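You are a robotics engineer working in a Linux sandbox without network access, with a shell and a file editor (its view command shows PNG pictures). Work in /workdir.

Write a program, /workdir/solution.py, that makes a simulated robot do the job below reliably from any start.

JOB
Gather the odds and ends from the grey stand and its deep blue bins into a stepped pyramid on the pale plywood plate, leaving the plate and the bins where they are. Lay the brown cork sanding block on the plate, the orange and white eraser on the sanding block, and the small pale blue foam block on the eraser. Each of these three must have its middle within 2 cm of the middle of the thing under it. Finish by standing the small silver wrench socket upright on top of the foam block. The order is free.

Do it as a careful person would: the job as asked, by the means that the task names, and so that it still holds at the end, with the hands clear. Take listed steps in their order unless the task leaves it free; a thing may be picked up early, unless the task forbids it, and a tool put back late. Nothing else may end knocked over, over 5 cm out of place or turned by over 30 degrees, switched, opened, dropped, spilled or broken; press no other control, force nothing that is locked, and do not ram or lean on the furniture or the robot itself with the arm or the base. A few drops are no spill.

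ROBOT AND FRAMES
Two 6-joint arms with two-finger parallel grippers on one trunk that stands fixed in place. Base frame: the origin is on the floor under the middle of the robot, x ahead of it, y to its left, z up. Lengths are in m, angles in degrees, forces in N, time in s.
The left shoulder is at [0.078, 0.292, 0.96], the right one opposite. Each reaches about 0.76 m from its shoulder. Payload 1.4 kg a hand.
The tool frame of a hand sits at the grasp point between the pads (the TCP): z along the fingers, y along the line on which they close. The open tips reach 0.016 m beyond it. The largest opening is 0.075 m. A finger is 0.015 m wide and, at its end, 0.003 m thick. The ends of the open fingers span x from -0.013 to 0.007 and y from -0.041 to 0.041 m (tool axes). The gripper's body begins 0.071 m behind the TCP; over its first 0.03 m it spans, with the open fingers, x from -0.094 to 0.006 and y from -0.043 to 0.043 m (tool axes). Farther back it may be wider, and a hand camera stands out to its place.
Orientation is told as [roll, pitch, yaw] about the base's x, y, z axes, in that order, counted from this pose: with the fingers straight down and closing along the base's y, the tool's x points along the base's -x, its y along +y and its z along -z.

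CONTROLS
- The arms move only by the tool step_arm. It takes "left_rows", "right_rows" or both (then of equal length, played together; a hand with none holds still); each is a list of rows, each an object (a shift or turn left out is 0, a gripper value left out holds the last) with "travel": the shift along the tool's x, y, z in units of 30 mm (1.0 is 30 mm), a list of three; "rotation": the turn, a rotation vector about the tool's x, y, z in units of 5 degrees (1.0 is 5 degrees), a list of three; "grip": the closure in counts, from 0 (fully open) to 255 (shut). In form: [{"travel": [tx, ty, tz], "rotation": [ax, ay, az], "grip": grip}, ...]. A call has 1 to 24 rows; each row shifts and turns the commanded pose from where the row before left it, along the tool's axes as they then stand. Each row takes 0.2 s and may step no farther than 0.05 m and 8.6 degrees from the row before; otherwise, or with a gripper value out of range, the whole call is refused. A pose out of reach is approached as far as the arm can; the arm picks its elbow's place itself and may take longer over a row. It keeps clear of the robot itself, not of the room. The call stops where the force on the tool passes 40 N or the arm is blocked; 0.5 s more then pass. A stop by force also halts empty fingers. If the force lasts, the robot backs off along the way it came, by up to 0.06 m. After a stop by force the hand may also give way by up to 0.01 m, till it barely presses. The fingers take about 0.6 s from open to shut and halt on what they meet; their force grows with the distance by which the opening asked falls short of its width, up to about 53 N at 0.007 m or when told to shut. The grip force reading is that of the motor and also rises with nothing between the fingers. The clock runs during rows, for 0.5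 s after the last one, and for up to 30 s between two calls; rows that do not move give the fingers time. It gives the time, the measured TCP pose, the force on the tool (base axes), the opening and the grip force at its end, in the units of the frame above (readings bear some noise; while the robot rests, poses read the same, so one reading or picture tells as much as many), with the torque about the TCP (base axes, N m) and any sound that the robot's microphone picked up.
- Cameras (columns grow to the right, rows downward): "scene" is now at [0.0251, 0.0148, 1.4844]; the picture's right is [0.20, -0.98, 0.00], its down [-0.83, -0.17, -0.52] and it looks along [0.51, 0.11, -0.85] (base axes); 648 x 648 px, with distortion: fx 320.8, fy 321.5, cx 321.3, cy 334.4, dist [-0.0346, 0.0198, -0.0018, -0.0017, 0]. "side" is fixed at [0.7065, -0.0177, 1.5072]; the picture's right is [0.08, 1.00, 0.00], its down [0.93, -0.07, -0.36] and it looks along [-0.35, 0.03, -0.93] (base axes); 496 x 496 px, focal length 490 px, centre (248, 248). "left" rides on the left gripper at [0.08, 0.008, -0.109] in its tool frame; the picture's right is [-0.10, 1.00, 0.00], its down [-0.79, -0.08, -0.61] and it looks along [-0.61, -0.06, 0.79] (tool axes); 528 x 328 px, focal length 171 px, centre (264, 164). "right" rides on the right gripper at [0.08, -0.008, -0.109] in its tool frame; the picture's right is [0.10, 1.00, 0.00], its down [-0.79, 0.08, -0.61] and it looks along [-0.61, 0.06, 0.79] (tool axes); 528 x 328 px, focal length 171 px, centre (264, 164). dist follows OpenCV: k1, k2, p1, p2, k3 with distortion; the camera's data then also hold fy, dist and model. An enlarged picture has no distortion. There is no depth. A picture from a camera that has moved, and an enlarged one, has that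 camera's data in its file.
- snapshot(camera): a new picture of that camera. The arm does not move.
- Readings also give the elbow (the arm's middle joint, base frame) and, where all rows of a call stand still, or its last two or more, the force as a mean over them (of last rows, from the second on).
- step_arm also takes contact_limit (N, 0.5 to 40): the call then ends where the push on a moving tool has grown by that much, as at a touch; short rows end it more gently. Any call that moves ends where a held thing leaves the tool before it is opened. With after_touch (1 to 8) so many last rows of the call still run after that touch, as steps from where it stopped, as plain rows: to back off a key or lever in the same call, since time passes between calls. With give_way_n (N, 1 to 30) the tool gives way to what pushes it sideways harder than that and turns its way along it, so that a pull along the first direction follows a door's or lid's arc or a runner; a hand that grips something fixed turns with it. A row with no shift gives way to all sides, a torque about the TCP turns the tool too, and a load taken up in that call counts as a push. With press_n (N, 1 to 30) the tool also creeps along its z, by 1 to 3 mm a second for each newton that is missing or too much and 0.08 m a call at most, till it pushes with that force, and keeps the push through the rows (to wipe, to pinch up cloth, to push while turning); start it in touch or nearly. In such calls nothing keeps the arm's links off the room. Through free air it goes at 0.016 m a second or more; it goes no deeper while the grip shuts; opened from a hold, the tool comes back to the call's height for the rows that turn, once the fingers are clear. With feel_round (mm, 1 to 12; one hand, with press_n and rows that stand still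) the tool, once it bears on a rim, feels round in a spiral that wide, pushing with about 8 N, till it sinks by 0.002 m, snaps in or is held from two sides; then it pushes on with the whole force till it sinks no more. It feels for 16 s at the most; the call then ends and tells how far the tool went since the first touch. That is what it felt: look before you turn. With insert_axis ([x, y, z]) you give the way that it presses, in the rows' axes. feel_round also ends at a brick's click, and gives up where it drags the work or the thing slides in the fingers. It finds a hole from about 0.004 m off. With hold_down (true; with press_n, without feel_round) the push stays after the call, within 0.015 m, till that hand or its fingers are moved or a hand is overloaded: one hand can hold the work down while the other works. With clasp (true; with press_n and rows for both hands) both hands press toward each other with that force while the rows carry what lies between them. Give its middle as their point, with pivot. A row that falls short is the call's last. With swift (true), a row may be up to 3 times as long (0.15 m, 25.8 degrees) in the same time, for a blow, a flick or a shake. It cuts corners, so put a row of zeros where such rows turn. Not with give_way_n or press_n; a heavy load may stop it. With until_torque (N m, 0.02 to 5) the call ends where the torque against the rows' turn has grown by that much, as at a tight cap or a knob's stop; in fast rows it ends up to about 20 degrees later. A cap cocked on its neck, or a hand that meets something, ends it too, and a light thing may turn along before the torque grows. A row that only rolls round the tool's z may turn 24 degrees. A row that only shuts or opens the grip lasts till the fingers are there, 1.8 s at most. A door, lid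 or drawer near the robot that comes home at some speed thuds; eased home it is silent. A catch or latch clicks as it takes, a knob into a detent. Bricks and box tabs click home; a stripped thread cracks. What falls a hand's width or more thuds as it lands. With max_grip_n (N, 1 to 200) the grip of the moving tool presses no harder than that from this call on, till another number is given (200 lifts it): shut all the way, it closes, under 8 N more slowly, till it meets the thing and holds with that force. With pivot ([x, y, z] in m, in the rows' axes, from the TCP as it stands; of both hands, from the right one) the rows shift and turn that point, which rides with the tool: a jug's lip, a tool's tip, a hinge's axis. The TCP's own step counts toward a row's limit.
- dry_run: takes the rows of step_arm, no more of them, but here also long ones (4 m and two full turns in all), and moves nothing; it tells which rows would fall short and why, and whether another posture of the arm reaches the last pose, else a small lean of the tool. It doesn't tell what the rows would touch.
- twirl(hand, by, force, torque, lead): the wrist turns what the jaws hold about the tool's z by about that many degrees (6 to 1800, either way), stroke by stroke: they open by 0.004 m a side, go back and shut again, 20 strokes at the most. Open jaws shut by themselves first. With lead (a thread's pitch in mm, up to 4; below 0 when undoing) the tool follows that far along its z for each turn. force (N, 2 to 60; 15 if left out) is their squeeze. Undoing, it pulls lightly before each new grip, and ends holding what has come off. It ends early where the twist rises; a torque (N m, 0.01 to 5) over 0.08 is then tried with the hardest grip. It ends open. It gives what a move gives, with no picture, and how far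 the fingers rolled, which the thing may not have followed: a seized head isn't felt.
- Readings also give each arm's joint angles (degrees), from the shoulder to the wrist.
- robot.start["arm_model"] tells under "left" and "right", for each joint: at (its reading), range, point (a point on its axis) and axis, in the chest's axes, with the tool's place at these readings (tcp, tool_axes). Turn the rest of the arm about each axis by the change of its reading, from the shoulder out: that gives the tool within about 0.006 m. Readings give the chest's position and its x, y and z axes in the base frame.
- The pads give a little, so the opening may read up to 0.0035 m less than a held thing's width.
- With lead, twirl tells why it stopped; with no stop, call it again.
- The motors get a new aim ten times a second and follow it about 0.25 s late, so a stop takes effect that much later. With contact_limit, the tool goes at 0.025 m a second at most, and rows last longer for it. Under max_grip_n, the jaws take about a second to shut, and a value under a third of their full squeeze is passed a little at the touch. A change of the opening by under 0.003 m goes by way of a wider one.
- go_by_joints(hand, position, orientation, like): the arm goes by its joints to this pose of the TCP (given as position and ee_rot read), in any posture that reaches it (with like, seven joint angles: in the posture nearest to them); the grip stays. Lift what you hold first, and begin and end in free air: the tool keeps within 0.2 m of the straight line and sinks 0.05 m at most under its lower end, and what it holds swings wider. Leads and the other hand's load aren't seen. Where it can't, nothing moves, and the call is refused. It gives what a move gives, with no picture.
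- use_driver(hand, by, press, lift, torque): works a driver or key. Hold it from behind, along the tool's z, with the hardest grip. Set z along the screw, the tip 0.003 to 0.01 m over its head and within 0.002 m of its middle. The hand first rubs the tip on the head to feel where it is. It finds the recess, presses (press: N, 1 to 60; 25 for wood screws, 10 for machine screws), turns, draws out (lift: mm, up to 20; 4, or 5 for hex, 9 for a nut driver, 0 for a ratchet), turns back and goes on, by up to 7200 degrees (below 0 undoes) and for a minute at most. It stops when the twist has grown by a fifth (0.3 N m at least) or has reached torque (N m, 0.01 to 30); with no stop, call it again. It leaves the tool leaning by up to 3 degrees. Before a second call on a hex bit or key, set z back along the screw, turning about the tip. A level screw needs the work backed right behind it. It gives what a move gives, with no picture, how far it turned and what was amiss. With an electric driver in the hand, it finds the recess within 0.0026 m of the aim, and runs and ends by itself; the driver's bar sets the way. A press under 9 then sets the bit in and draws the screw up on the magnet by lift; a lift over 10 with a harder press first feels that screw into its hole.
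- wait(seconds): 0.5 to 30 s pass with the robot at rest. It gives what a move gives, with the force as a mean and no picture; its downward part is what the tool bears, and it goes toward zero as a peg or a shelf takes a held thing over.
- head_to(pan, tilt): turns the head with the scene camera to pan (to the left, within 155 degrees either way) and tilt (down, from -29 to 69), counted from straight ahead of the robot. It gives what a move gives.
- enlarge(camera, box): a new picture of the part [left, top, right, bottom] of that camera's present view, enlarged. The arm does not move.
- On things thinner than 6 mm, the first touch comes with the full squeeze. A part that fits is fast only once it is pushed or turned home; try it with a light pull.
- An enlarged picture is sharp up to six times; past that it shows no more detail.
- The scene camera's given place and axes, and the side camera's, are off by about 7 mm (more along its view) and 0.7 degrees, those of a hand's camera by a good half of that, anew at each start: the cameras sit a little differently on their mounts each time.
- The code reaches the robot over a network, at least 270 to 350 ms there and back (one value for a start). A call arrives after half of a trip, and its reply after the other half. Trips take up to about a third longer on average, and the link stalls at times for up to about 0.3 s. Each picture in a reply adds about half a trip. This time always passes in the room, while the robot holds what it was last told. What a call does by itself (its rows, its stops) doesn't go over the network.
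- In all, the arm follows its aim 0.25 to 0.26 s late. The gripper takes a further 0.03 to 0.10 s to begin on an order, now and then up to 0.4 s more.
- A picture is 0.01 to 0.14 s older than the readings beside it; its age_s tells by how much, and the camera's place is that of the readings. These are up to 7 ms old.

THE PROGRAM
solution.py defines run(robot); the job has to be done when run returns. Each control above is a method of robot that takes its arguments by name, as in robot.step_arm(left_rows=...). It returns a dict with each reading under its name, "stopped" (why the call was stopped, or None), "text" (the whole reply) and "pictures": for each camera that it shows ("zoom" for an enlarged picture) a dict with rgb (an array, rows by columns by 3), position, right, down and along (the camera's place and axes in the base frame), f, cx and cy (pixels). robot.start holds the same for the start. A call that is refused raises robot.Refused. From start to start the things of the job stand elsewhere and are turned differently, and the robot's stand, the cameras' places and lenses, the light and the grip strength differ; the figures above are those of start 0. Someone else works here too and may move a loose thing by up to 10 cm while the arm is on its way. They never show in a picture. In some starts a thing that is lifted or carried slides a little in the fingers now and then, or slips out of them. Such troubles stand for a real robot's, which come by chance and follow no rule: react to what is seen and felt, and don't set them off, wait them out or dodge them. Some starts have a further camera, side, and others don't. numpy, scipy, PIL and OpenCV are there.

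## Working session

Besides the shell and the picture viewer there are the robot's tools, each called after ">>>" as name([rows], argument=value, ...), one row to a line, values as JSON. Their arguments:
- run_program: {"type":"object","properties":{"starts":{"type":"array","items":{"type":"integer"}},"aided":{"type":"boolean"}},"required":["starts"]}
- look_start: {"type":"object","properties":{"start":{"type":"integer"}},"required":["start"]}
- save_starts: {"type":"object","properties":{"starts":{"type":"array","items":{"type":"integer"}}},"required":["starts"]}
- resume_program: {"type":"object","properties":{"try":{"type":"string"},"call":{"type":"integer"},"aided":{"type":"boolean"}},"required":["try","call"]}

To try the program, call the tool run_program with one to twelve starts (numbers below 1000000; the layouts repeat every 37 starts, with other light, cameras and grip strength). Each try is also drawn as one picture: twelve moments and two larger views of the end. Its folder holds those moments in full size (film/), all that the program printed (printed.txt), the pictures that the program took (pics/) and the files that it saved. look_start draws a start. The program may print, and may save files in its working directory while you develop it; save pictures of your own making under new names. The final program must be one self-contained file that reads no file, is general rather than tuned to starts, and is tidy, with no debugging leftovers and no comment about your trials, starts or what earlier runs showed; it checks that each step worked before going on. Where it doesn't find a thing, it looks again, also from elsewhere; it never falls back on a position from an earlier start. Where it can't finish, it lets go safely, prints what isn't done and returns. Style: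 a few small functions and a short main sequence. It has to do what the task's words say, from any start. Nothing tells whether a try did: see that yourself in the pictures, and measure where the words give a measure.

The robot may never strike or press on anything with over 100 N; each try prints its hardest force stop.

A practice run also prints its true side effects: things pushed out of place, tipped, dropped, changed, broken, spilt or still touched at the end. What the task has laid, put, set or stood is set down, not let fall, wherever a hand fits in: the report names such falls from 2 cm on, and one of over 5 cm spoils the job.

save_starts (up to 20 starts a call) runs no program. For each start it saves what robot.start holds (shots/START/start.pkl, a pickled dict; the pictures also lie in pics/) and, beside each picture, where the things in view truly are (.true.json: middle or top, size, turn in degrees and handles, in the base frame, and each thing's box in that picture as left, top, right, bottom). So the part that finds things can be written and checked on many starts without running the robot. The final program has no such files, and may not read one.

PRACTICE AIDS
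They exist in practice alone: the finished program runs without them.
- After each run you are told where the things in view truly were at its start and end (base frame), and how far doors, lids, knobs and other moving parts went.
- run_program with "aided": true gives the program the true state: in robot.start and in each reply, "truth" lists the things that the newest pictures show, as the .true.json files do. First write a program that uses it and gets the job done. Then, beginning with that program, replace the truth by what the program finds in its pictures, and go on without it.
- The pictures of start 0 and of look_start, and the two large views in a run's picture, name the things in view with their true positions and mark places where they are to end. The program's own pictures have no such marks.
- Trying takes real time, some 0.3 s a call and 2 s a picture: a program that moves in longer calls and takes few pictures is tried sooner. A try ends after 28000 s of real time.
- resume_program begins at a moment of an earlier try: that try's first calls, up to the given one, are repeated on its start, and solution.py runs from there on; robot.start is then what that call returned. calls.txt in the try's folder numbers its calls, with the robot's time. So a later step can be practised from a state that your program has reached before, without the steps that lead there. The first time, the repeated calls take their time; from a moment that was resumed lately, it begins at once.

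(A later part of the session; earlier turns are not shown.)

```bash
cd /workdir; cat src/c_arm.py
```

```text
# ---------------------------------------------------------------- arms and cameras

class Linkage:
    """Kinematics of one arm in degrees: a yaw, three pitches, a yaw and a roll."""
    AXES = (2, 1, 1, 1, 2, 0)
    LEAST_BEND = 7.0

    def __init__(self, start, hand):
        model, joints = start["arm_model"][hand], [0, 1, 3, 4, 5, 6]
        points, axes, ranges, at = (np.array(model[key])[joints] for key in ("point", "axis", "range", "at"))
        chest = pose_of(start["chest position"], np.transpose(start["chest axes"]))
        points, axes = apply(chest, points), unit(axes @ chest[:3, :3].T)
        tool = chest @ pose_of(model["tcp"], np.transpose(model["tool_axes"]))
        wrist = points[4] + axes[4] * ((points[5] - points[4]) @ axes[4])
        self.base = np.r_[points[0, :2], points[1, 2]]
        self.links = np.r_[0, length(np.diff([self.base, *points[1:4], wrist], axis=0)), 0]
        self.to_tool = pose_of(axes=about(1, 90)) @ pose_of((tool[:3, 3] - wrist) @ tool[:3, :3])
        angles = self.angles(tool)
        signs = np.sign((self.motions(angles)[3:].T * axes).sum(1))
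        self.limits = np.sort(angles[:, None] + signs[:, None] * (ranges - at[:, None]), 1)
        self.limits[2, 0] = max(self.limits[2, 0], self.LEAST_BEND)

    def frames(self, angles):
        steps = [pose_of((link, 0, 0), about(axis, angles[..., k]))
                 for k, (link, axis) in enumerate(zip(self.links, self.AXES))]
        return list(itertools.accumulate([pose_of(self.base)] + steps, np.matmul))[1:]

    def pose(self, angles):
        return self.frames(angles)[-1] @ self.to_tool

    def motions(self, angles):
        """The tool's twist for one degree of each joint, as columns."""
        frames, tool = self.frames(angles), self.pose(angles)[:3, 3]
        axes = np.array([frame[:3, axis] for frame, axis in zip(frames, self.AXES)])
        return np.radians(np.hstack([np.cross(axes, [tool - frame[:3, 3] for frame in frames]), axes])).T

    def angles(self, pose):
        """Joint angles for tool poses; the elbow comes out straight where one is out of reach."""
        _, offset, upper, fore, short, _ = self.links
        wrist = pose @ np.linalg.inv(self.to_tool)
        x, y, z = (wrist[..., k, 3] - self.base[k] for k in range(3))
        yaw = np.arctan2(y, x)
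        local = about(2, -np.degrees(yaw)) @ wrist[..., :3, :3]
        pitch = np.pi / 2 - np.arctan2(local[..., 0, 0], -local[..., 2, 0])
        out, down = np.hypot(x, y) - offset - short * np.cos(pitch), -z - short * np.sin(pitch)
        bend = np.arccos(np.clip((out ** 2 + down ** 2 - upper ** 2 - fore ** 2) / (2 * upper * fore), -1, 1))
        shoulder = np.arctan2(down, out) - np.arctan2(fore * np.sin(bend), upper + fore * np.cos(bend))
        return np.degrees(np.stack([yaw, shoulder, bend, pitch - shoulder - bend,
                                    np.arcsin(np.clip(local[..., 1, 0], -1, 1)),
                                    np.arctan2(-local[..., 1, 2], local[..., 1, 1])], -1))

    def margin(self, angles):
        return np.minimum(angles - self.limits[:, 0], self.limits[:, 1] - angles).min(-1)


class Unknown:
    """Six numbers that the pictures reveal bit by bit."""

    def __init__(self):
        self.value = np.zeros(6)

    def correct(self, change):
        self.value = self.value + change


class Belief:
    """Kalman filter over the things' poses and the robot's errors, six numbers to a part."""

    def __init__(self):
        self.slots, self.covariance = {}, np.zeros((0, 0))

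    def loosen(self, part, covariance, keep=1.0):
        """Adds doubt about a part, after keeping only so much of its former error."""
        if part not in self.slots:
            self.slots[part] = slice(len(self.covariance), len(self.covariance) + 6)
            self.covariance = np.pad(self.covariance, (0, 6))
        slot = self.slots[part]
        self.covariance[slot] *= keep
        self.covariance[:, slot] *= keep
        self.covariance[slot, slot] += covariance

    def matrix(self, links):
        matrix = np.zeros((6, len(self.covariance)))
        for part, link in links.items():
            matrix[:, self.slots[part]] = link
        return matrix

    def doubt(self, links):
        """Covariance of a twist that depends on the parts through the matrices in `links`."""
        return self.matrix(links) @ self.covariance @ self.matrix(links).T

    def update(self, links, prior, found):
        shared = self.covariance @ self.matrix(links).T
        change = shared @ np.linalg.solve(prior, found.twist)
        gain = found.information @ np.linalg.inv(np.eye(6) + prior @ found.information)
        self.covariance = self.covariance - shared @ (gain + gain.T) @ shared.T / 2
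        for part, slot in self.slots.items():
            part.correct(change[slot])


def enlarged(robot, camera, pose, points):
    """An enlarged picture of the part of a camera's view that holds these points."""
    picture = robot.start["pictures"][camera]
    pixels, (rows, columns) = View(picture, pose).pixels(points), picture["rgb"].shape[:2]
    half = int(np.clip(np.ptp(pixels, axis=0).max() / 2, rows / 12, rows // 2))
    x, y = np.clip((pixels.min(0) + pixels.max(0)) / 2, half, (columns - half, rows - half)).astype(int).tolist()
    return robot.enlarge(camera=camera, box=[x - half, y - half, x + half, y + half])["pictures"]["zoom"]


class Head:
    """The head camera."""

    def __init__(self, robot, belief):
        self.robot, self.error, self.white = robot, Unknown(), None
        belief.loosen(self.error, spread(0.007, 0.009, 0.6, 0.6))

    def camera(self):
        return nudged(camera_pose(self.robot.start["pictures"]["scene"]), self.error.value)

    def camera_errors(self):
        return {self.error: np.eye(6)}

    def close_up(self, points):
        view = View(enlarged(self.robot, "scene", self.camera(), points), self.camera())
        self.white = view.balance(points.mean(0), self.white)
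        return view


class Arm:
    """One arm: where it truly is, and how to get it to a true pose in spite of its friction."""
    FRICTION = np.array([0.23, 0.85, 0.4, 0.3, 0.27, 0.27])  # degrees that a joint stops short
    STRETCH = np.array([0, -0.5, 1, -0.5, 0, 0])  # a motion that a nearly straight arm reads poorly
    DRIFT = spread(0.0025, 0.0025, 0.5, 0.5)  # the part of its error that changes with posture

    def __init__(self, robot, hand, belief):
        self.robot, self.hand, self.belief = robot, hand, belief
        self.side = 1 if hand == "left" else -1
        self.linkage = Linkage(robot.start, hand)
        self.offsets, self.drift = Unknown(), Unknown()
        self.read(robot.start)
        self.aim = self.angles
        self.ways, self.friction, self.sag = np.zeros(6), self.FRICTION, np.zeros(6)
        self.held, self.white, self.mount_known = None, None, False
        picture = robot.start["pictures"][hand]
        self.mount = np.linalg.inv(self.linkage.pose(self.angles)) @ camera_pose(picture)
        self.view(picture, WORK_AREA.mean(0))
        self.forget_errors()

    def forget_errors(self):
        """The joints' offsets tilt the hand by degrees but shift the fingertips only a little."""
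        places = pose_of(grid((0.35, 0.55), [0.15 * self.side], [0.65]), FINGERS_DOWN)
        shifts = np.vstack([self.linkage.motions(angles)[:3] for angles in self.linkage.angles(places)])
        information = np.diag(np.array([1.0, 2.0, 3.0, 4.0, 2.0, 2.0]) ** -2) + shifts.T @ shifts / 0.009 ** 2
        for part, covariance in ((self.offsets, np.linalg.inv(information)), (self.drift, self.DRIFT)):
            part.value = np.zeros(6)
            self.belief.loosen(part, covariance, keep=0.0)

    def read(self, reply):
        axes = Rotation.from_euler("xyz", reply[self.hand + "_ee_rot"], degrees=True).as_matrix() @ FINGERS_DOWN
        self.angles = self.linkage.angles(pose_of(reply[self.hand + "_position"], axes))
        self.opening = reply[self.hand + "_grip_width"]

    def pose_at(self, angles):
        """The tool's true pose at these joint readings."""
        return nudged(self.linkage.pose(angles + self.offsets.value), self.drift.value)

    def angles_for(self, pose):
        return self.linkage.angles(nudged(pose, -self.drift.value)) - self.offsets.value

    def margin(self, pose):
        """Degrees between the joints and their limits at true poses; negative out of reach."""
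        angles = self.angles_for(pose)
        return np.minimum(self.linkage.margin(angles), angles[..., 2] + self.offsets.value[2] - Linkage.LEAST_BEND)

    def pose(self):
        return self.pose_at(self.angles)

    def camera(self):
        return self.pose() @ self.mount

    def camera_errors(self):
        to_camera = lever(self.pose()[:3, :3] @ self.mount[:3, 3])
        return {self.offsets: to_camera @ self.linkage.motions(self.angles + self.offsets.value), self.drift: to_camera}

    def view(self, picture, spot):
        """The hand camera's picture in the tool frame. The open fingers tell how the camera sits."""
        view = View(picture, self.camera())
        self.white = view.balance(spot, self.white)
        view.pose, fingers = self.mount, Fingers(self.opening, pose_of())
        if not self.mount_known and self.opening > WIDEST - 0.002 and view.focal < 250:
            link = -lever(-view.eye)
            found = fit(view, fingers, [], link @ spread(0.0035, 0.0035, 0.4, 0.4) @ link.T)
            self.mount_known = found.strength > 0.55
            if self.mount_known:
                view.pose = self.mount = nudged(self.mount, np.linalg.solve(link, found.twist))
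        for finger in fingers.corners:
            view.mask(finger[:, :4].reshape(-1, 3))
            view.mask(finger[:, 3:].reshape(-1, 3))
        view.mask(grid((-0.094, 0.007), (-0.05, 0.05), (-0.058, -0.16)))
        return view

    def close_up(self, points):
        view = self.view(enlarged(self.robot, self.hand, self.camera(), points), points.mean(0))
        self.hide_load(view)
        return view

    def hide_load(self, view):
        """Masks the held thing in a view in the tool frame, and takes that view into the base frame."""
        if self.held:
            view.mask(apply(self.held.pose, grid(*[(-1, 1)] * 3) * self.held.half))
        view.pose = self.camera()

    def step(self, rows, **options):
        """Plays rows. Gives why the robot stopped early, if it did."""
        for first in range(0, len(rows), 24):
            before = self.angles
            reply = self.robot.step_arm(**{self.hand + "_rows": rows[first:first + 24]}, **options)
            self.read(reply)
            keep = np.exp(-np.abs(self.angles - before).max() / 50)
            self.drift.value *= keep
            self.belief.loosen(self.drift, (1 - keep ** 2) * self.DRIFT, keep)
            if reply["stopped"]:
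                self.aim = self.angles + self.sag
                return reply["stopped"]
        return None

    def rows_along(self, aims, pace):
        """Rows that take the command through these joint angles at `pace` metres a row."""
        poses = self.linkage.pose(aims)
        twists = twist_between(poses[:-1], poses[1:])
        effort = np.r_[0, np.maximum(length(twists[:, :3]) / pace, length(twists[:, 3:]) / 0.125).cumsum()]
        marks = np.linspace(0, effort[-1], int(effort[-1]) + 2)
        poses = self.linkage.pose(np.stack([np.interp(marks, effort, joint) for joint in aims.T], 1))
        return [{"travel": (step[:3, 3] / 0.03).tolist(), "rotation": np.degrees(turn_vector(step[:3, :3]) / 5).tolist()}
                for step in np.linalg.inv(poses[:-1]) @ poses[1:]]

    def follow(self, path, pace=0.03, free=True):
        """Moves through joint readings. Each joint is led by its friction, learnt in free air."""
        aims = [self.aim]
        for before, angles in zip([self.angles, *path], path):
            self.ways = np.clip(self.ways + (angles - before) / 0.08, -1, 1)
            aims.append(np.clip(angles + self.ways * self.friction + self.sag, *(self.linkage.limits + (-3, 0)).T))
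        self.aim = aims[-1]
        stopped = self.step(self.rows_along(np.array(aims), pace) + [{}])
        if stopped:
            raise Trouble(f"the {self.hand} arm stopped: {stopped}")
        miss = path[-1] - self.angles
        miss -= ramp(self.angles[2], 35, 15) * miss[2] * self.STRETCH
        if free and np.abs(miss).max() < 2.5:
            self.sag = self.sag + 0.5 * miss
            self.friction = np.clip(self.friction + 0.2 * miss * self.ways, 0.3 * self.FRICTION, 1.6 * self.FRICTION)

    def move(self, goal, pace=0.015, free=True):
        """Straight to a true pose."""
        path = straight(self.pose(), goal)
        if self.margin(path[-1]) < -2:
            raise Trouble(f"the {self.hand} arm cannot reach there")
        self.follow(self.angles_for(path[1:]), pace, free)

    def settle(self, goal, tolerance, free=True):
        """Corrects until the tool is within `tolerance` of the goal sideways, twice that in height."""
        for _ in range(4):
            if length((self.pose() - goal)[:3, 3] * (1, 1, 0.5)) < tolerance:
                break
            self.move(goal, free=free)

    def grip(self, opening, force=200):
        stopped = self.step([{"grip": round(255 * (1 - opening / WIDEST))}, {}], max_grip_n=force)
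        if stopped:
            raise Trouble(f"the {self.hand} fingers stopped: {stopped}")
```

```bash
cd /workdir; cat src/d_cell.py
```

```text
# ---------------------------------------------------------------- seeing the work

SIDES = np.array([np.eye(3), about(0, 180), about(0, 90), about(0, -90), about(1, 90), about(1, -90)])
RESTS = {"bin": [0], "plate": [0], "block": [0, 2], "eraser": [0, 2], "foam": [0, 2, 4], "socket": [0, 2]}
RESTING = spread(0.02, 0.0003, 0.2, 8.0)  # doubt about a thing just found lying flat


def rests_on(thing, support):
    return abs(thing.foot - support.top) < 0.004 and support.covers(thing.middle)


class Cell:
    """The robot and what it knows of the things on the stand."""

    def __init__(self, robot):
        self.robot, self.belief = robot, Belief()
        self.head = Head(robot, self.belief)
        self.arms = [Arm(robot, hand, self.belief) for hand in ("left", "right")]
        self.things, self.bins, self.seen_on_stand, self.lost_at = {}, [], [], []

    def others(self, thing=None):
        return [other for other in [*self.things.values(), *self.bins] if other is not thing]

    def boxes(self, but=None, grow=0.0):
        return [box for other in self.others(but) for box in other.boxes(grow)]

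    def enter(self, thing, covariance):
        self.belief.loosen(thing, covariance, keep=0.0)
        if thing.kind == "bin":
            self.bins.append(thing)
        else:
            self.things[thing.kind] = thing

    def forget(self, thing):
        if thing.kind == "bin":
            self.bins.remove(thing)
        else:
            self.things.pop(thing.kind, None)

    def lose(self, thing):
        """Forgets a thing and notes where to look for it first."""
        self.forget(thing)
        spot = next((other.middle for other in self.bins if other.covers(thing.middle)), thing.middle)
        if all(length((spot - other)[:2]) > 0.06 for other in self.lost_at):
            self.lost_at.append(spot)

    def load_on(self, thing):
        return [other for other in self.things.values() if rests_on(other, thing)]

    def doubt_stack(self):
        """Allows for the things on the plate having been nudged."""
        for thing in self.others(self.things.get("plate")):
            if thing.kind != "bin" and thing.foot > STAND_TOP + 0.008:
                self.belief.loosen(thing, spread(0.004, 0.0002, 0.1, 4.0))

    def ground(self, kind, points):
        """The height of what a thing of this kind would lie on at these points."""
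        height = np.full(points.shape[:-1], STAND_TOP)
        below = [] if kind == "bin" else self.bins + [self.things[k] for k in STACK[:STACK.index(kind)] if k in self.things]
        for other in below:
            top = STAND_TOP + BIN_FLOOR if other.kind == "bin" else other.top
            height = np.where(other.covers(points), np.maximum(height, top), height)
        return height


def is_good(found, least=1.0):
    return found.contrast > 0.3 * least and found.strength > 0.3 * least


def observe(cell, source, view, thing, least=1.0):
    """Looks for a thing where it is believed to be and learns from it. Tells if it was there."""
    view.pose = source.camera()
    links = {part: -lever(thing.middle - view.eye) @ link for part, link in source.camera_errors().items()}
    links[thing] = np.eye(6)
    prior = cell.belief.doubt(links) + spread(0.0007, 0.0007, 0.3, 0.4)
    found = fit(view, thing, cell.boxes(thing, 0.001), prior)
    if not is_good(found, least) or found.twist @ np.linalg.solve(prior, found.twist) > 40:
        return False
    cell.belief.update(links, prior, found)
    view.pose = source.camera()
    return True


def share_in_view(cell, view, thing):
    """How much of the thing's own colour, and of its surroundings, the picture should show."""
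    return min(in_view(view, points, cell.boxes(thing, 0.001)).mean() for points in thing.marks(view.eye, thing.pose, 0.001))


def likely_spots(cell, view, model, area):
    """Places in an area for the thing's middle at which the picture has its colour."""
    spacing = np.clip(0.2 * np.median(model.half), 0.002, 0.008)
    spots = grid(*(np.arange(low, high, spacing) for low, high in area.T), [0])
    spots[:, 2] = cell.ground(model.kind, spots) + model.extent(UP)
    if model.kind == "socket":
        return socket_spots(cell, view, model, spots)
    near = cv2.dilate(np.nan_to_num(view.likeness(model.colour)[..., 0]), np.ones((9, 9)))
    return spots[sample(near, view.pixels(spots)) > 0.5]


def socket_spots(cell, view, model, spots):
    """The free spots that stand out from a ring round them, but for those in a bin that is none of ours."""
    lift, radii, share = (model.half[2], (0.013, 0.02), 0.74) if model.colour == "hole" else (0.0, (0.034, 0.03), 0.6)

    def ring(colour, radius, count):
        offsets = radius * about(2, np.arange(count) * 360 / count)[:, :, 0] + lift * UP
        return sample(view.likeness(colour), view.pixels(spots[:, None] + offsets))[..., 0]

    for radius, count in zip(radii, (4, 12)):
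        spots = spots[(ring(model.colour, 0, 1) - ring(model.colour, radius, count) > 0.25).mean(1) > share]
    if not len(spots):
        return spots
    foreign = np.nan_to_num(ring("bin", 0.02, 12)).mean(1) > 0.4
    for other in cell.bins:
        foreign &= ~other.covers(spots, 0.05)
    free = distance_to(cell.boxes(), np.float32(spots + 0.003 * UP)) > 0.006
    return spots[free & ~foreign & ~hidden_by(cell.boxes(), view.eye, spots + lift * UP)]


def candidates(cell, view, kind, area, rest):
    """The poses within an area, resting on the side `rest`, that best match the picture's colours."""
    model = make_thing(kind, pose_of(axes=rest))
    spots = likely_spots(cell, view, model, area)
    if not len(spots):
        return []
    yaws = [0] if model.colour == "hole" else np.arange(0, 360 if kind == "eraser" else 180, 15)
    scores, centre = [], spots.mean(0)
    for yaw in yaws:
        marks = model.marks(view.eye, pose_of(centre, about(2, yaw) @ rest), 1.5 / view.scale(centre))
        marks = [points[::len(points) // 36 + 1] - centre for points in marks]
        scores.append(view.contrast(model.colour, *(view.pixels(spots[:, None] + points) for points in marks)))
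    best, poses = np.max(scores, 0), []
    for _ in range(6):
        index = np.argmax(best)
        if best[index] > 0.25:
            poses.append(pose_of(spots[index], about(2, yaws[np.argmax(scores, 0)[index]]) @ rest))
        best[length(spots - spots[index]) < min(model.half[1] + 0.005, 0.04)] = 0
    turns = {"bin": (0, 180), "glint": range(0, 180, 30)}.get(model.colour, [0])
    return [pose_of(pose[:3, 3], about(2, yaw) @ pose[:3, :3]) for pose in poses for yaw in turns]


def search(cell, view, kind, area):
    """What in an area may be a thing of this kind, the best first."""
    finds, rests = [], RESTS[kind] if cell.seen_on_stand else [0]
    for pose in [pose for rest in SIDES[rests] for pose in candidates(cell, view, kind, area, rest)]:
        thing = make_thing(kind, pose)
        for _ in range(2):
            found = fit(view, thing, cell.boxes(cell.things.get(kind), 0.001), spread(0.006, 0.003, 0.5, 8.0))
            thing.correct(found.twist * (1, 1, 0, 0, 0, 1))
        thing.pose[2, 3] += cell.ground(kind, thing.middle) - thing.foot
        taken = kind == "bin" and any(other.covers(thing.middle, 0.06) for other in cell.bins)
        if is_good(found) and not taken:
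            finds.append((min(found.contrast, 1.0) + 2 * found.strength + 0.06 * abs(pose[2, 2]), thing))
    return [thing for _, thing in sorted(finds, key=lambda find: -find[0])]


def locate(cell, source, view, kind, area):
    """Finds a thing in a picture and takes it into the belief. Tells if it was found."""
    view.pose = source.camera()
    finds = search(cell, view, kind, area)
    for _ in range(3):
        if finds:
            best, spot = finds[:1], finds[0].middle
            finds = [other for other in finds if length(other.middle - spot) > 0.02]
            if max(SIZES[kind]) < 0.08:
                view = source.close_up(corners(around(spot, 0.06)))
                best = search(cell, view, kind, around(spot, 0.025))[:1]
            for thing in best:
                cell.enter(thing, RESTING)
                if observe(cell, source, view, thing, 1.45 if thing.colour == "hole" else 1.3):
                    return True
                cell.forget(thing)
    return False


def corners(area):
    return grid(*area.T, [STAND_TOP])


def around(point, reach):
    return point[:2] + np.array([[-reach], [reach]])


def refit_held(arm, view):
    """Finds how the held thing now sits between the fingers."""
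    for slide, skew in ((0.0015, 0.015), (0.006, 0.015), (0.006, 0.12)):
        prior = np.diag(np.array([slide, 0.0005, slide, skew, 25 * slide, skew]) ** 2)
        found = fit(view, arm.held, [], prior)
        if is_good(found, 1.3) and found.twist @ np.linalg.solve(prior, found.twist) < 12:
            arm.held.correct(found.twist)
            return


def is_amiss(cell, source, view, thing):
    """Whether a thing that was not made out is truly gone from its place, or only half hidden."""
    share = share_in_view(cell, view, thing)
    if share > 0.6:
        cell.belief.loosen(thing, spread(0.008, 0.001, 1.0, 8.0))
        return not observe(cell, source, view, thing, 1.2)
    return share > 0.3 and colour_fit(view, thing, cell.boxes(thing, 0.001), spread(0.002, 0.002, 0.5, 2.0))[1] < 0.25


def look(cell, arm, wanted=None):
    """Takes a hand camera picture and learns from all it shows. The wanted thing must not be amiss."""
    picture = cell.robot.snapshot(camera=arm.hand)["pictures"][arm.hand]
    view = arm.view(picture, cell.things["plate"].middle if "plate" in cell.things else WORK_AREA.mean(0))
    if arm.held:
        refit_held(arm, view)
    arm.hide_load(view)
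    unseen = []
    for thing in sorted(cell.others(), key=lambda other: (other is not wanted, other.kind == "bin", length(other.middle - view.eye))):
        if view.scale(thing.middle) > 400 and share_in_view(cell, view, thing) > 0.25:
            if not observe(cell, arm, view, thing, 1.0 if thing is wanted else 1.3) and thing.kind != "bin":
                unseen.append(thing)
    if wanted in unseen and is_amiss(cell, arm, view, wanted):
        for thing in sorted(unseen, key=lambda other: -other.top):
            if thing is wanted or (not cell.load_on(thing) and is_amiss(cell, arm, view, thing)):
                cell.lose(thing)
        raise Trouble(f"the {wanted.kind} is not where it was")
    return view
```

```bash
cd /workdir; cat src/e_plan.py
```

```text
# ---------------------------------------------------------------- planning

Grip = namedtuple("Grip", "pose contact forward width cost")
Plan = namedtuple("Plan", "cost arm opening grasp release")  # the tool in the thing's frame; the thing at its goal
NO_PLAN = Plan(np.inf, None, None, None, None)
GRIP_FORCE = {"block": 50, "eraser": 25, "foam": 20, "socket": 30}


def points_along(*path):
    return np.vstack([np.linspace(a, b, int(length(np.subtract(b, a)) / 0.005) + 2) for a, b in zip(path, path[1:])])


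@functools.lru_cache(maxsize=32)
def finger_points(opening):
    """Points on the long inner edges of the fingers, which sweep in as they close."""
    return np.vstack([points_along(*edge[1:]) for finger in Fingers(opening, pose_of()).corners for edge in finger[::2]])


@functools.lru_cache(maxsize=32)
def hand_points(arm, opening):
    """Points on the edges of fingers, body, motor and camera in the tool frame."""
    parts = [arm.mount[:3, 3] + (0.007, 0, -0.017) + 0.012 * grid(*[(-1, 0, 1)] * 3) @ arm.mount[:3, :3].T,
             points_along((-0.014, 0, -0.121), (0.08, 0, -0.121)), points_along((-0.09, 0, -0.09), (-0.09, 0, -0.125))]
    for (inner, back, tip, front), side in zip(Fingers(opening, pose_of()).corners, (1, -1)):
        parts += [points_along(*back), points_along(*front), points_along(back[4], front[4]),
                  points_along(inner[0], tip[0]), inner[1:2], tip[1:2],
                  points_along(back[5] * (1, 0, 1), back[5]), points_along(front[5] * (1, 0, 1), front[5]),
                  points_along((-0.094, side * 0.043, -0.095), (0.006, side * 0.043, -0.095)),
                  points_along((-0.044, side * 0.031, -0.095), (-0.044, side * 0.031, -0.2))]
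    return np.vstack(parts)


def obstacles(cell, but=None):
    """Boxes for the things, the stand, and what may stand to either side of it."""
    axes = cell.bins[0].pose[:3, :3] if cell.bins else about(2, 90)
    left = max([0.405] + [other.middle @ axes[:, 0] + 0.13 for other in cell.bins])
    right = min([-0.37] + [other.middle @ axes[:, 0] - 0.11 for other in cell.others()])
    middles = [(STAND_TOP - 1) * UP, (left + 1) * axes[:, 0], (right - 1) * axes[:, 0] + UP]
    return cell.boxes(but) + [(pose_of(middle, about(2, yaw_of(axes))), np.ones(3)) for middle in middles]


def yaw_of(axes):
    """The heading of the x axis or, if that stands steeply, of the y axis."""
    return np.degrees(np.arctan2(*axes[1::-1, 0 if abs(axes[2, 0]) < 0.7 else 1]))


def crowding(poses, points, boxes):
    """Cost of coming near boxes: the fingertips need 3 mm, the rest of the hand 14 mm."""
    wanted = np.float32(np.interp(-points[:, 2], (-0.012, 0.045), (0.003, 0.014)))
    room = (distance_to(boxes, np.float32(apply(poses, points))) / wanted).reshape(len(poses), -1).min(1)
    return np.where(room > 0.1, 10 * (1 - np.minimum(room, 1)) ** 2, np.inf)


def strain(arm, poses):
    """Cost of working near the arm's limits, at these poses and on the way down to them."""
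    cost, steep = np.full(poses.shape[:-2], np.inf), poses[..., 2, 2] < -0.45
    margin = np.minimum(arm.margin(poses[steep]), arm.margin(raised(poses[steep], 0.13)) + 3)
    swing = length(poses[steep][:, :3, 1] - arm.pose()[:3, 1])
    cost[steep] = np.where(margin > 0, 2 * ramp(margin, 16, 0) ** 2 + 0.15 * swing, np.inf)
    return cost


def grip_places(thing, reach):
    """How far from its middle a thing of this half length may be gripped, and the costs."""
    play = reach - 0.011
    shifts = np.linspace(-play, play, 2 * int(play / 0.0095) + 1) if play > 0.0095 else [0.0]
    end = {0.006 - reach: 1.2} if thing.kind in ("eraser", "foam") else {}
    return {**{shift: (shift / 0.035) ** 2 for shift in shifts}, **end}


def grips_on(thing):
    """Ways to hold a thing squarely as it lies."""
    upright = thing.kind == "socket" and abs(thing.pose[2, 2]) > 0.7
    for heading in about(2, np.arange(0, 360, 15) if upright else yaw_of(thing.pose) + np.arange(0, 360, 90)):
        forward, width = heading[:, 0], 2 * thing.extent(heading[:, 1])
        places = grip_places(thing, thing.extent(forward)) if width < WIDEST - 0.008 else {}
        for pitch, (shift, cost) in itertools.product(range(-44, 57, 4), places.items()):
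            axes, slope = heading @ about(1, -pitch) @ FINGERS_DOWN, np.radians(pitch)
            sunk = (grip_depth(thing) - 0.008 * abs(np.sin(slope))) / 2
            contact = np.r_[(thing.middle + shift * forward)[:2], thing.top - sunk]
            pad = np.array([-0.003, 0, 0.016]) - np.array([0.1, 0, 1]) * sunk / np.cos(slope)
            yield Grip(pose_of(contact - axes @ pad, axes), contact, forward, width, cost + (pitch / (25 if upright else 45)) ** 2)


def grip_depth(thing):
    return 0.65 * (thing.top - thing.foot) + 0.001


def leaning_grasps(thing, grip, opening):
    """The grip rolled, turned or made shallower, as beside a wall; the closing fingers square the thing."""
    roll, yaw, lift = grid(np.arange(-18, 19, 3), (-24, -16, -8, -4, 0, 4, 8, 16, 24), (0, 0.005)).T
    slant, depth = np.abs(np.sin(np.radians(roll))) / 2, grip_depth(thing)
    lift += np.maximum(0, opening * slant - (thing.top - thing.foot - depth - 0.001))
    bite = depth - lift - grip.width * slant
    leans = about(2, yaw) @ turn(np.radians(roll)[:, None] * grip.forward)
    poses = pose_of(grip.contact + lift[:, None] * UP, leans) @ pose_of(-grip.contact) @ grip.pose
    costs = (roll / 10) ** 2 + (yaw / 13) ** 2 + 100 * lift + 4 * ramp(bite, 0.007, 0.003) ** 2
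    return poses[bite > 0.003], costs[bite > 0.003]


def openings_for(width):
    """How far the fingers may open round a thing, and the cost of leaving it little room."""
    return {min(WIDEST, width + 2 * play): cost for play, cost in ((0.0045, 1.0), (0.007, 0.4), (0.015, 0.0))}


class Goal:
    """Where a thing is to be set down: in the middle of another thing, or at a spot on the stand."""

    def __init__(self, support=None, spot=None):
        self.support, self.spot = support, spot

    @property
    def level(self):
        return self.support.top if self.support else STAND_TOP

    def pose(self, kind, axes):
        """The thing's pose there for axes relative to the support."""
        axes = about(2, yaw_of(self.support.pose) if self.support else 0) @ axes
        foot = np.r_[(self.support.middle if self.support else self.spot)[:2], self.level]
        return pose_of(foot + np.multiply.outer(np.abs(axes[..., 2, :]) @ SIZES[kind] / 2, UP), axes)

    def turns(self, kind):
        """The ways in which the thing may lie there, and their costs: flat and in line is best."""
        sides, yaws = SIDES[:2] if self.support else SIDES, np.arange(0, 360, 15)
        askew = np.abs(np.sin(np.radians(yaws))) * (0.0 if kind == "socket" or not self.support else 0.8)
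        costs = askew[:, None] + np.array([0.0, 2.0, 6.0, 6.0, 6.0, 6.0])[:len(sides)]
        return (about(2, yaws)[:, None] @ sides).reshape(-1, 3, 3), costs.ravel()


def cheapest(poses, costs, *shapes):
    """Cost and index of the best pose, counting the worst crowding of the shapes, each (points, boxes)."""
    best, order = (np.inf, 0), np.argsort(costs)
    for batch in np.split(order, (8, 32, 96)):
        batch = batch[costs[batch] < best[0]]
        if len(batch):
            best = min(best, *zip(costs[batch] + np.max([crowding(poses[batch], *shape) for shape in shapes], 0), batch))
    return best


def releasing(kind, goal, axes, holds):
    """Tool poses that set a thing down with the tool at `holds` in its frame, and its fall if the tips stick out."""
    poses = goal.pose(kind, axes) @ holds
    tips = apply(poses, grid(FINGER[0, 1:3], (-0.02, 0.02), FINGER[:1, 0]))
    falls = np.maximum(goal.level + 0.002 - tips[..., 2].min(-1), 0)
    return raised(poses, falls[..., None]), falls


def release_options(arm, kind, goal, holds):
    """Tool poses for all the ways in which the thing may lie at the goal, and their costs."""
    axes, costs = goal.turns(kind)
    poses, falls = releasing(kind, goal, axes, holds[..., None, :, :])
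    return poses, costs + strain(arm, poses) + np.where(falls < 0.015, 600 * falls, np.inf)


class Planner:
    """Finds how one of these arms can take a thing, as it now lies, to a goal in one grip."""

    def __init__(self, cell, thing, arms):
        self.thing, self.arms, self.grips = thing, arms, list(grips_on(thing))
        self.to_thing = np.linalg.inv(thing.pose)
        self.holds = self.to_thing @ np.array([grip.pose for grip in self.grips])
        self.everything, self.others = obstacles(cell), obstacles(cell, thing)
        self.grasps = {}

    def grasp(self, arm, k, opening):
        """Cost and pose of the best way to get the fingers round the thing for a grip."""
        if (arm, k, opening) not in self.grasps:
            poses, costs = leaning_grasps(self.thing, self.grips[k], opening)
            cost, index = cheapest(poses, costs + strain(arm, poses), (hand_points(arm, opening), self.everything),
                                   (finger_points(self.grips[k].width), self.others))
            self.grasps[arm, k, opening] = cost, self.to_thing @ poses[index]
        return self.grasps[arm, k, opening]

    def easiest(self, limit):
        """The least cost of gripping the thing at all, if that is under the limit."""
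        for arm, (k, grip) in itertools.product(self.arms, sorted(enumerate(self.grips), key=lambda item: item[1].cost)):
            for opening, tight in openings_for(grip.width).items():
                if grip.cost + tight < limit:
                    limit = min(limit, grip.cost + tight + self.grasp(arm, k, opening)[0])
        return limit

    def plan(self, goal):
        best, options = NO_PLAN, []
        for arm in self.arms:
            releases, costs = release_options(arm, self.thing.kind, goal, self.holds)
            options += [(grip.cost + tight + costs[k], arm, k, opening, releases[k])
                        for k, grip in enumerate(self.grips) for opening, tight in openings_for(grip.width).items()]
        for costs, arm, k, opening, releases in sorted(options, key=lambda option: option[0].min()):
            if costs.min() >= best.cost:
                break
            cost, grasp = self.grasp(arm, k, opening)
            if cost + costs.min() < best.cost:
                cost, index = cheapest(releases, cost + costs, (hand_points(arm, opening), self.others),
                                       (finger_points(self.grips[k].width), self.others))
                if cost < best.cost:
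                    best = Plan(cost, arm, opening, grasp, goal.pose(self.thing.kind, goal.turns(self.thing.kind)[0][index]))
        return best


def free_spots(cell, thing, near):
    """Goals on clear parts of the stand between the things first seen there, those near a point first."""
    axes = about(2, yaw_of(cell.bins[0].pose))
    taken = np.array(cell.seen_on_stand) @ axes
    spots = grid(*(np.arange(low, high, 0.01) for low, high in zip(taken.min(0)[:2], taken.max(0)[:2])), [STAND_TOP]) @ axes.T
    spots = spots[distance_to(cell.boxes(thing, 0.02), np.float32(spots)) > thing.half.max()]
    spots = spots[cell.ground("plate", spots) == STAND_TOP]
    for _ in range(8):
        if len(spots):
            spot = spots[np.argmin(length(spots - near))]
            spots = spots[length(spots - spot) > 0.06]
            yield Goal(spot=spot)


def plan_route(cell, planner, goal):
    """The first leg of the best way to the goal: straight there or, to grip anew, by way of the stand."""
    thing, plan = planner.thing, planner.plan(goal) if goal else NO_PLAN
    cost, route = plan.cost, (plan, goal)
    for stop in free_spots(cell, thing, cell.things["plate"].middle) if cost > 4.5 else ():
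        first = planner.plan(stop)
        if first.cost + 1.5 < cost:
            with supposing(thing, first.release):
                total = first.cost + 1.5 + (Planner(cell, thing, cell.arms).plan(goal).cost if goal else 0.0)
            if total < cost:
                cost, route = total, (first, stop)
    return route


@contextlib.contextmanager
def supposing(thing, pose):
    lying, thing.pose = thing.pose, pose
    yield
    thing.pose = lying


def room_round(cell, thing, pose):
    return distance_to(cell.boxes(thing), np.float32(apply(pose, grid((-1, 1), (-1, 1), (-1, 1)) * thing.half))).min()


def pushes_on(cell, thing):
    """Straight pushes with a fingertip that does not slide: its start, its end, and where the thing ends."""
    inertia = (np.sum(thing.half ** 2) - thing.extent(UP) ** 2) / 3.5
    least = min(0.003, room_round(cell, thing, thing.pose) - 0.002)
    for yaw, along, slant in grid(yaw_of(thing.pose) + np.arange(0, 360, 90), np.linspace(-0.8, 0.8, 5), (-35, -18, 0, 18, 35)):
        (inward, sideways, _), step = about(2, yaw).T, 0.005 * about(2, yaw + slant)[:, 0]
        point = thing.middle - inward * thing.extent(inward) + along * sideways * thing.extent(sideways)
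        pose, start = thing.pose, point - 0.012 * inward
        for count in range(1, 15):
            offset = point - pose[:3, 3]
            spin = np.degrees(np.cross(offset, step)[2] / (inertia + offset @ offset))
            pose, point, slant = pose_of(point + step, about(2, spin)) @ pose_of(-point) @ pose, point + step, slant - spin
            if abs(slant) > 45 or room_round(cell, thing, pose) < max(least, 0.001):
                break
            if count >= 5 and count % 3 == 2:
                yield start, point - 1.2 * step, pose


def awkwardness(cell, thing, pose):
    """A rough cost for gripping the thing at this pose: how near it is to others, how askew in a bin."""
    askew = sum(np.sin(2 * np.radians(yaw_of(pose) - yaw_of(other.pose))) ** 2 for other in cell.bins if other.covers(pose[:3, 3]))
    return 6 * ramp(room_round(cell, thing, pose), 0.04, 0.0) ** 2 + 2 * askew


def pushing_poses(cell, thing, arm, start, end):
    """Cost and tool poses, from start to end, of the best way to lead the shut fingertips along a push."""
    yaw, pitch, roll = grid(np.arange(0, 360, 15), np.arange(-36, 49, 12), np.arange(-30, 31, 6)).T
    axes = about(2, yaw + yaw_of(cell.bins[0].pose)) @ about(0, roll) @ about(1, -pitch) @ FINGERS_DOWN
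    height = thing.foot + 0.003 + np.abs(axes[:, 2, :2]) @ (0.0075, 0.004)
    tips = np.linspace(start, end, 3) * (1, 1, 0) + height[:, None, None] * UP
    poses = pose_of(tips - (axes @ (-0.0025, 0, 0.016))[:, None], axes[:, None])
    costs, points = (pitch / 45) ** 2 + (roll / 30) ** 2 + strain(arm, poses).max(1), hand_points(arm, 0.0)
    usable = np.isfinite(costs)
    if usable.any():
        costs[usable] += crowding(poses[usable, 0], points, thing.boxes())
    cost, index = cheapest(poses, costs, (points, obstacles(cell, thing)))
    return cost, poses[index]


def plan_push(cell, thing, limit):
    """An arm and its poses in the thing's frame for a push after which a grip costs less than the limit."""
    pushes = sorted(((awkwardness(cell, thing, push[2]) + 10 * length(push[1] - push[0]), *push)
                     for push in pushes_on(cell, thing)), key=lambda push: push[0])
    best, tried = None, []
    for rough, start, end, pose in pushes[:200]:
        if len(tried) > 8 or rough > limit:
            break
        if any(length(twist_between(pose, other) * (1, 1, 0, 0, 0, 0.03)) < 0.018 for other in tried):
            continue
        cost, poses, arm = min(((*pushing_poses(cell, thing, arm, start, end), arm) for arm in cell.arms), key=lambda way: way[0])
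        if cost / 2 < limit:
            tried.append(pose)
            with supposing(thing, pose):
                total = cost / 2 + Planner(cell, thing, cell.arms).easiest(limit - cost / 2)
            if total < limit - 0.01:
                best, limit = (arm, np.linalg.inv(thing.pose) @ poses), total
    return best
```

```bash
cd /workdir; cat src/f_work.py
```

```text
# ---------------------------------------------------------------- moving things

def swept_points(arm):
    """Points of the hand and of what it holds, in the tool frame."""
    load = apply(arm.held.pose, grid(*[np.linspace(-1, 1, 5)] * 3) * arm.held.half) if arm.held else np.zeros((0, 3))
    return np.vstack([hand_points(arm, arm.opening), load])


def is_clear(cell, arm, poses, gap=0.025):
    points = np.float32(apply(poses, swept_points(arm)))
    return points[..., 2].min() > STAND_TOP + gap and distance_to(cell.boxes(), points).min() > gap


def best_slant(cell, arm, pose):
    """The drift that leaves the hand most room from the bins' walls on its way up from a pose."""
    slants = grid(*[np.linspace(-0.15, 0.15, 7)] * 2, [0])
    poses = raised(pose, np.arange(0.04, 0.17, 0.015)[:, None], slants[:, None])
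    room = distance_to([box for other in cell.bins for box in other.boxes()], np.float32(apply(poses, swept_points(arm))))
    costs = (ramp(room.min(2), 0.025, -0.005) ** 2 + ramp(arm.margin(poses), 5, 0)).sum(1)
    return slants[np.argmin(costs + 0.5 * length(slants))]


def way_up(cell, arm, pose, least, gap=0.025):
    """Poses from this one up to where the hand is well clear of everything."""
    lifts = np.arange(0, 0.25, 0.005)
    poses = raised(pose, lifts[:, None], best_slant(cell, arm, pose))
    last = next((k for k, lift in enumerate(lifts) if lift >= least and is_clear(cell, arm, poses[k], gap)), len(lifts))
    return poses[:last + 1]


def hovering(cell, arm, pose, least=0.06, gap=0.025):
    return way_up(cell, arm, pose, least, gap)[-1]


def is_near(arm, pose):
    """Whether the hand is about over or under a pose, and turned like it."""
    way = twist_between(arm.pose(), pose)
    return length(way[:2]) < 0.008 and length(way[3:]) < 0.1


def back_off(cell, arm, least=0.0):
    path = way_up(cell, arm, arm.pose(), least)
    if len(path) > 2:
        arm.follow(arm.angles_for(path[1:]), 0.015)


def travel(cell, arm, goal):
    """By the joints to a pose in free air, no higher on the way than need be."""
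    start = arm.pose()
    for level in np.arange(min(start[2, 3], goal[2, 3]), 1.1, 0.02):
        up, over = (raised(pose, max(0.0, level - pose[2, 3])) for pose in (start, goal))
        sweep = np.linspace(arm.angles_for(up), arm.angles_for(over), 30)
        if is_clear(cell, arm, arm.pose_at(sweep[1:]), 0.02):
            return arm.follow(np.vstack([arm.angles_for(straight(start, up)), sweep, arm.angles_for(straight(over, goal))]))
    raise Trouble(f"the {arm.hand} arm has no clear way")


def park(cell, arm):
    """Out of the head camera's view and the other arm's way."""
    goal = pose_of((0.34, 0.3 * arm.side, 1.08), about(1, -40) @ FINGERS_DOWN)
    if length((arm.pose() - goal)[:3, 3]) > 0.04:
        back_off(cell, arm)
        travel(cell, arm, goal)


def descend(cell, arm, target, stops):
    """Down toward target() in stages, each (height above it, the thing that must be in view there)."""
    slant = best_slant(cell, arm, target())
    for height, wanted in stops:
        if arm.pose()[2, 3] > target()[2, 3] + height + 0.012:
            arm.move(raised(target(), height, slant))
            if arm.pose()[2, 3] > target()[2, 3] + height + 0.014:
                raise Trouble(f"the {arm.hand} hand was held up on its way down")
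            look(cell, arm, wanted)
        arm.settle(raised(target(), min(height, arm.pose()[2, 3] - target()[2, 3]), slant), 0.001 + 0.03 * height)


def make_way(cell, arm):
    park(cell, cell.arms[arm is cell.arms[0]])
    back_off(cell, arm)


def push(cell, thing, arm, poses):
    """Leads the shut fingertips through these poses, given in the thing's frame, to move it into the open."""
    make_way(cell, arm)
    arm.grip(0.0, 10)
    travel(cell, arm, hovering(cell, arm, thing.pose @ poses[0], gap=0.039))
    look(cell, arm, thing)
    descend(cell, arm, lambda: thing.pose @ poses[0], [(0.07, thing), (0.025, thing)])
    start, _, end = thing.pose @ poses
    cell.lose(thing)
    for pose in (start, end, straight(end, start, 8)[1]):
        arm.move(pose, 0.006, free=False)
    back_off(cell, arm)


def hover_to_grip(cell, thing, plan, goal):
    """Brings the hand over the thing, looks, and plans again with what it saw."""
    arm = plan.arm
    make_way(cell, arm)
    for gap in (0.039, 0.025, 0.025):
        if abs(arm.opening - plan.opening) > 0.003:
            arm.grip(plan.opening)
        travel(cell, arm, hovering(cell, arm, thing.pose @ plan.grasp, gap=gap))
        look(cell, arm, thing)
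        plan = Planner(cell, thing, [arm]).plan(goal)
        if plan is NO_PLAN:
            raise Trouble(f"the {arm.hand} hand cannot get at the {thing.kind}")
        if is_near(arm, hovering(cell, arm, thing.pose @ plan.grasp)) and abs(arm.opening - plan.opening) < 0.003:
            break
    return plan


def as_gripped(thing, tool):
    """The thing in the tool frame once the pads have centred and squared it."""
    pose = np.linalg.inv(tool) @ thing.pose
    across = pose[1, :3]
    face = np.sign(across) * (np.abs(across) == np.abs(across).max())
    if thing.kind == "socket" and not face[2]:
        face = unit(across * (1, 1, 0))
    return make_thing(thing.kind, pose_of(pose[:3, 3] * (1, 0, 1), turn(np.cross(pose[:3, :3] @ face, (0, 1, 0))) @ pose[:3, :3]))


def check_hold(arm):
    if not -0.006 < arm.opening - 2 * arm.held.extent(np.array([0, 1, 0])) < 0.007:
        kind, arm.held = arm.held.kind, None
        raise Trouble(f"the {kind} is not between the fingers")


def pick(cell, thing, plan, goal):
    plan = hover_to_grip(cell, thing, plan, goal)
    arm = plan.arm

    def target():
        return thing.pose @ plan.grasp

    descend(cell, arm, target, [(0.06, thing), (grip_depth(thing) + 0.011, thing)])
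    arm.move(target(), 0.01, free=False)
    look(cell, arm, thing)
    arm.settle(target(), 0.0025, free=False)
    if length((arm.pose() - target())[:3, 3]) > 0.007:
        raise Trouble(f"the fingers did not get round the {thing.kind}")
    cell.forget(thing)
    arm.held = as_gripped(thing, arm.pose())
    arm.grip(0.0, GRIP_FORCE[thing.kind])
    check_hold(arm)
    back_off(cell, arm, 0.03)
    return arm


def hover_to_release(cell, arm, goal):
    """Carries the held thing over the goal and looks. Gives how it is to lie and how far to open."""
    kind, width = arm.held.kind, arm.opening
    for attempt in range(3):
        poses, costs = release_options(arm, kind, goal, np.linalg.inv(arm.held.pose))
        boxes = obstacles(cell)
        cost, index, opening = min(
            (*cheapest(poses, costs + tight, (hand_points(arm, opening), boxes), (finger_points(width), boxes)), opening)
            for opening, tight in openings_for(width).items())
        if not np.isfinite(cost):
            return None
        over = hovering(cell, arm, poses[index], 0.045)
        if attempt and is_near(arm, over):
            break
        travel(cell, arm, over)
        check_hold(arm)
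        look(cell, arm, goal.support)
    return goal.turns(kind)[0][index], opening


def set_down(cell, arm, goal):
    """Sets the held thing down at the goal or, where this grip does not allow it, on the stand."""
    cell.doubt_stack()
    for goal in itertools.chain([goal] if goal else [], free_spots(cell, arm.held, arm.pose()[:3, 3])):
        choice = hover_to_release(cell, arm, goal)
        if choice:
            break
    else:
        raise Trouble(f"there is no room to set the {arm.held.kind} down")
    thing, (axes, opening) = arm.held, choice

    def target():
        return releasing(thing.kind, goal, axes, np.linalg.inv(thing.pose))[0]

    descend(cell, arm, target, [(0.045, goal.support), (0.01, None)])
    check_hold(arm)
    arm.move(raised(target(), -0.002), 0.005, free=False)
    placed = goal.pose(thing.kind, axes)
    placed[:2, 3] = (arm.pose() @ thing.pose)[:2, 3]
    arm.grip(opening)
    arm.held, thing.pose = None, placed
    cell.enter(thing, spread(0.001, 0.0004, 0.4, 2.0) if goal.support else spread(0.004, 0.0004, 0.4, 4.0))
    cell.doubt_stack()
    back_off(cell, arm, 0.05)
    look(cell, arm, thing)


# ---------------------------------------------------------------- the job

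def missing(cell):
    known = list(cell.things) + [arm.held.kind for arm in cell.arms if arm.held]
    return ["bin"] * (2 - len(cell.bins)) + [kind for kind in STACK if kind not in known]


def viewpoint(cell, arm, spot):
    """Cost and tool pose of this hand's best view down on a spot, ahead of its fingers."""
    yaw, pitch = grid(np.arange(0, 360, 15), (-15, 0, 15, 30)).T
    axes, spot = about(2, yaw) @ about(1, -pitch) @ FINGERS_DOWN, np.r_[spot[:2], STAND_TOP + 0.01]
    eyes = spot - 0.31 * axes @ arm.mount[:3, :3] @ about(0, 22)[:, 2]
    poses, ring = pose_of(eyes - axes @ arm.mount[:3, 3], axes), spot + 0.06 * about(2, np.arange(0, 360, 30))[:, :, 0]
    hidden = np.array([hidden_by(cell.boxes(), eye, ring).mean() for eye in eyes])
    costs = ((pitch + 15) / 30) ** 2 + 10 * hidden + np.where(arm.margin(poses) > 5, 3 * bool(arm.held), np.inf)
    costs += 0.3 * length(twist_between(arm.pose(), poses) * (4, 4, 4, 1, 1, 1))
    cost, index = cheapest(poses, costs, (swept_points(arm), obstacles(cell)))
    return cost, poses[index]


def inspect(cell, spot):
    """Searches round a spot with a hand camera."""
    cost, pose, arm = min(((*viewpoint(cell, arm, spot), arm) for arm in cell.arms), key=lambda way: way[0])
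    if cost < np.inf:
        make_way(cell, arm)
        travel(cell, arm, hovering(cell, arm, pose, 0.0))
        view = look(cell, arm)
        for kind in missing(cell):
            locate(cell, arm, view, kind, around(spot, 0.15))


def survey(cell):
    """Finds whatever is not known: where it was last, else with the head camera, else in the bins and all over."""
    while cell.lost_at and missing(cell):
        inspect(cell, cell.lost_at.pop(0))
    cell.lost_at.clear()
    if missing(cell):
        for arm in cell.arms:
            park(cell, arm)
        view = cell.head.close_up(corners(WORK_AREA))
        for kind in missing(cell):
            locate(cell, cell.head, view, kind, WORK_AREA)
    for spot in [other.middle for other in cell.bins] + list(grid((0.4, 0.62), (0.1, -0.1, -0.3))):
        if missing(cell):
            inspect(cell, spot)
    if missing(cell):
        raise Trouble("not found: " + ", ".join(missing(cell)))
    cell.seen_on_stand += [thing.middle for thing in cell.others()]


def is_stacked(cell, kind):
    """Whether it lies flat, safely and centred on the thing that belongs under it."""
    thing, support = cell.things.get(kind), cell.things.get(STACK[STACK.index(kind) - 1])
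    return bool(thing and support and rests_on(thing, support) and support.covers(thing.middle, -0.004)
                and length((thing.middle - support.middle)[:2]) < 0.017 and abs(thing.pose[2, 2]) > 0.95)


def not_done(cell):
    return [kind for kind in STACK[1:] if not is_stacked(cell, kind)]


def next_move(cell):
    """The kind to move next and its goal; None for a thing that only has to get out of the way."""
    kind = not_done(cell)[0]
    support = cell.things[STACK[STACK.index(kind) - 1]]
    for arm in cell.arms:
        if arm.held:
            return arm.held.kind, Goal(support) if arm.held.kind == kind else None
    pile = [support, cell.things[kind]]
    for upper in STACK[STACK.index(kind) + 1:]:
        pile += [cell.things[upper]] * any(rests_on(cell.things[upper], lower) for lower in pile)
    return (kind, Goal(support)) if len(pile) == 2 else (pile[-1].kind, None)


def move_next(cell):
    kind, goal = next_move(cell)
    arm = next((arm for arm in cell.arms if arm.held), None)
    if arm is None:
        thing = cell.things[kind]
        planner = Planner(cell, thing, cell.arms)
        (plan, goal), cost = plan_route(cell, planner, goal), planner.easiest(15)
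        way = plan_push(cell, thing, cost - 1.5) if cost > 6.5 else None
        if way:
            return push(cell, thing, *way)
        if plan is NO_PLAN:
            cell.lose(thing)
            raise Trouble(f"no hand can take the {kind} where it belongs")
        try:
            arm = pick(cell, thing, plan, goal)
        except Trouble:
            cell.lose(thing)
            raise
    set_down(cell, arm, goal)


def final_check(cell):
    """With both hands clear, the head camera must see the whole stack."""
    for arm in cell.arms:
        park(cell, arm)
    view = cell.head.close_up(corners(around(cell.things["plate"].middle, 0.1)))
    unseen = [thing for thing in map(cell.things.get, STACK) if not observe(cell, cell.head, view, thing, 0.8)]
    for thing in unseen[::-1]:
        if not cell.load_on(thing) and is_amiss(cell, cell.head, view, thing):
            cell.lose(thing)
    return not not_done(cell)


def recover(cell):
    """After trouble: open empty hands a little and lift both clear."""
    for arm in cell.arms:
        try:
            if arm.held:
                check_hold(arm)
        except Trouble as trouble:
            print(trouble)
        try:
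            if not arm.held and arm.opening < 0.04:
                arm.grip(0.045)
            back_off(cell, arm)
        except Trouble as trouble:
            print(trouble)


def let_go(cell):
    """Sets down whatever is still held and takes both hands away."""
    for arm in cell.arms:
        try:
            if arm.held:
                set_down(cell, arm, None)
            park(cell, arm)
        except (Trouble, cell.robot.Refused) as trouble:
            print(trouble)


def run(robot):
    cell = Cell(robot)
    for _ in range(20):
        try:
            survey(cell)
            if not_done(cell):
                move_next(cell)
            elif final_check(cell):
                print("The stack stands.")
                return
        except (Trouble, robot.Refused) as trouble:
            print(trouble)
            recover(cell)
    let_go(cell)
    print("Not stacked:", ", ".join(not_done(cell)))
```

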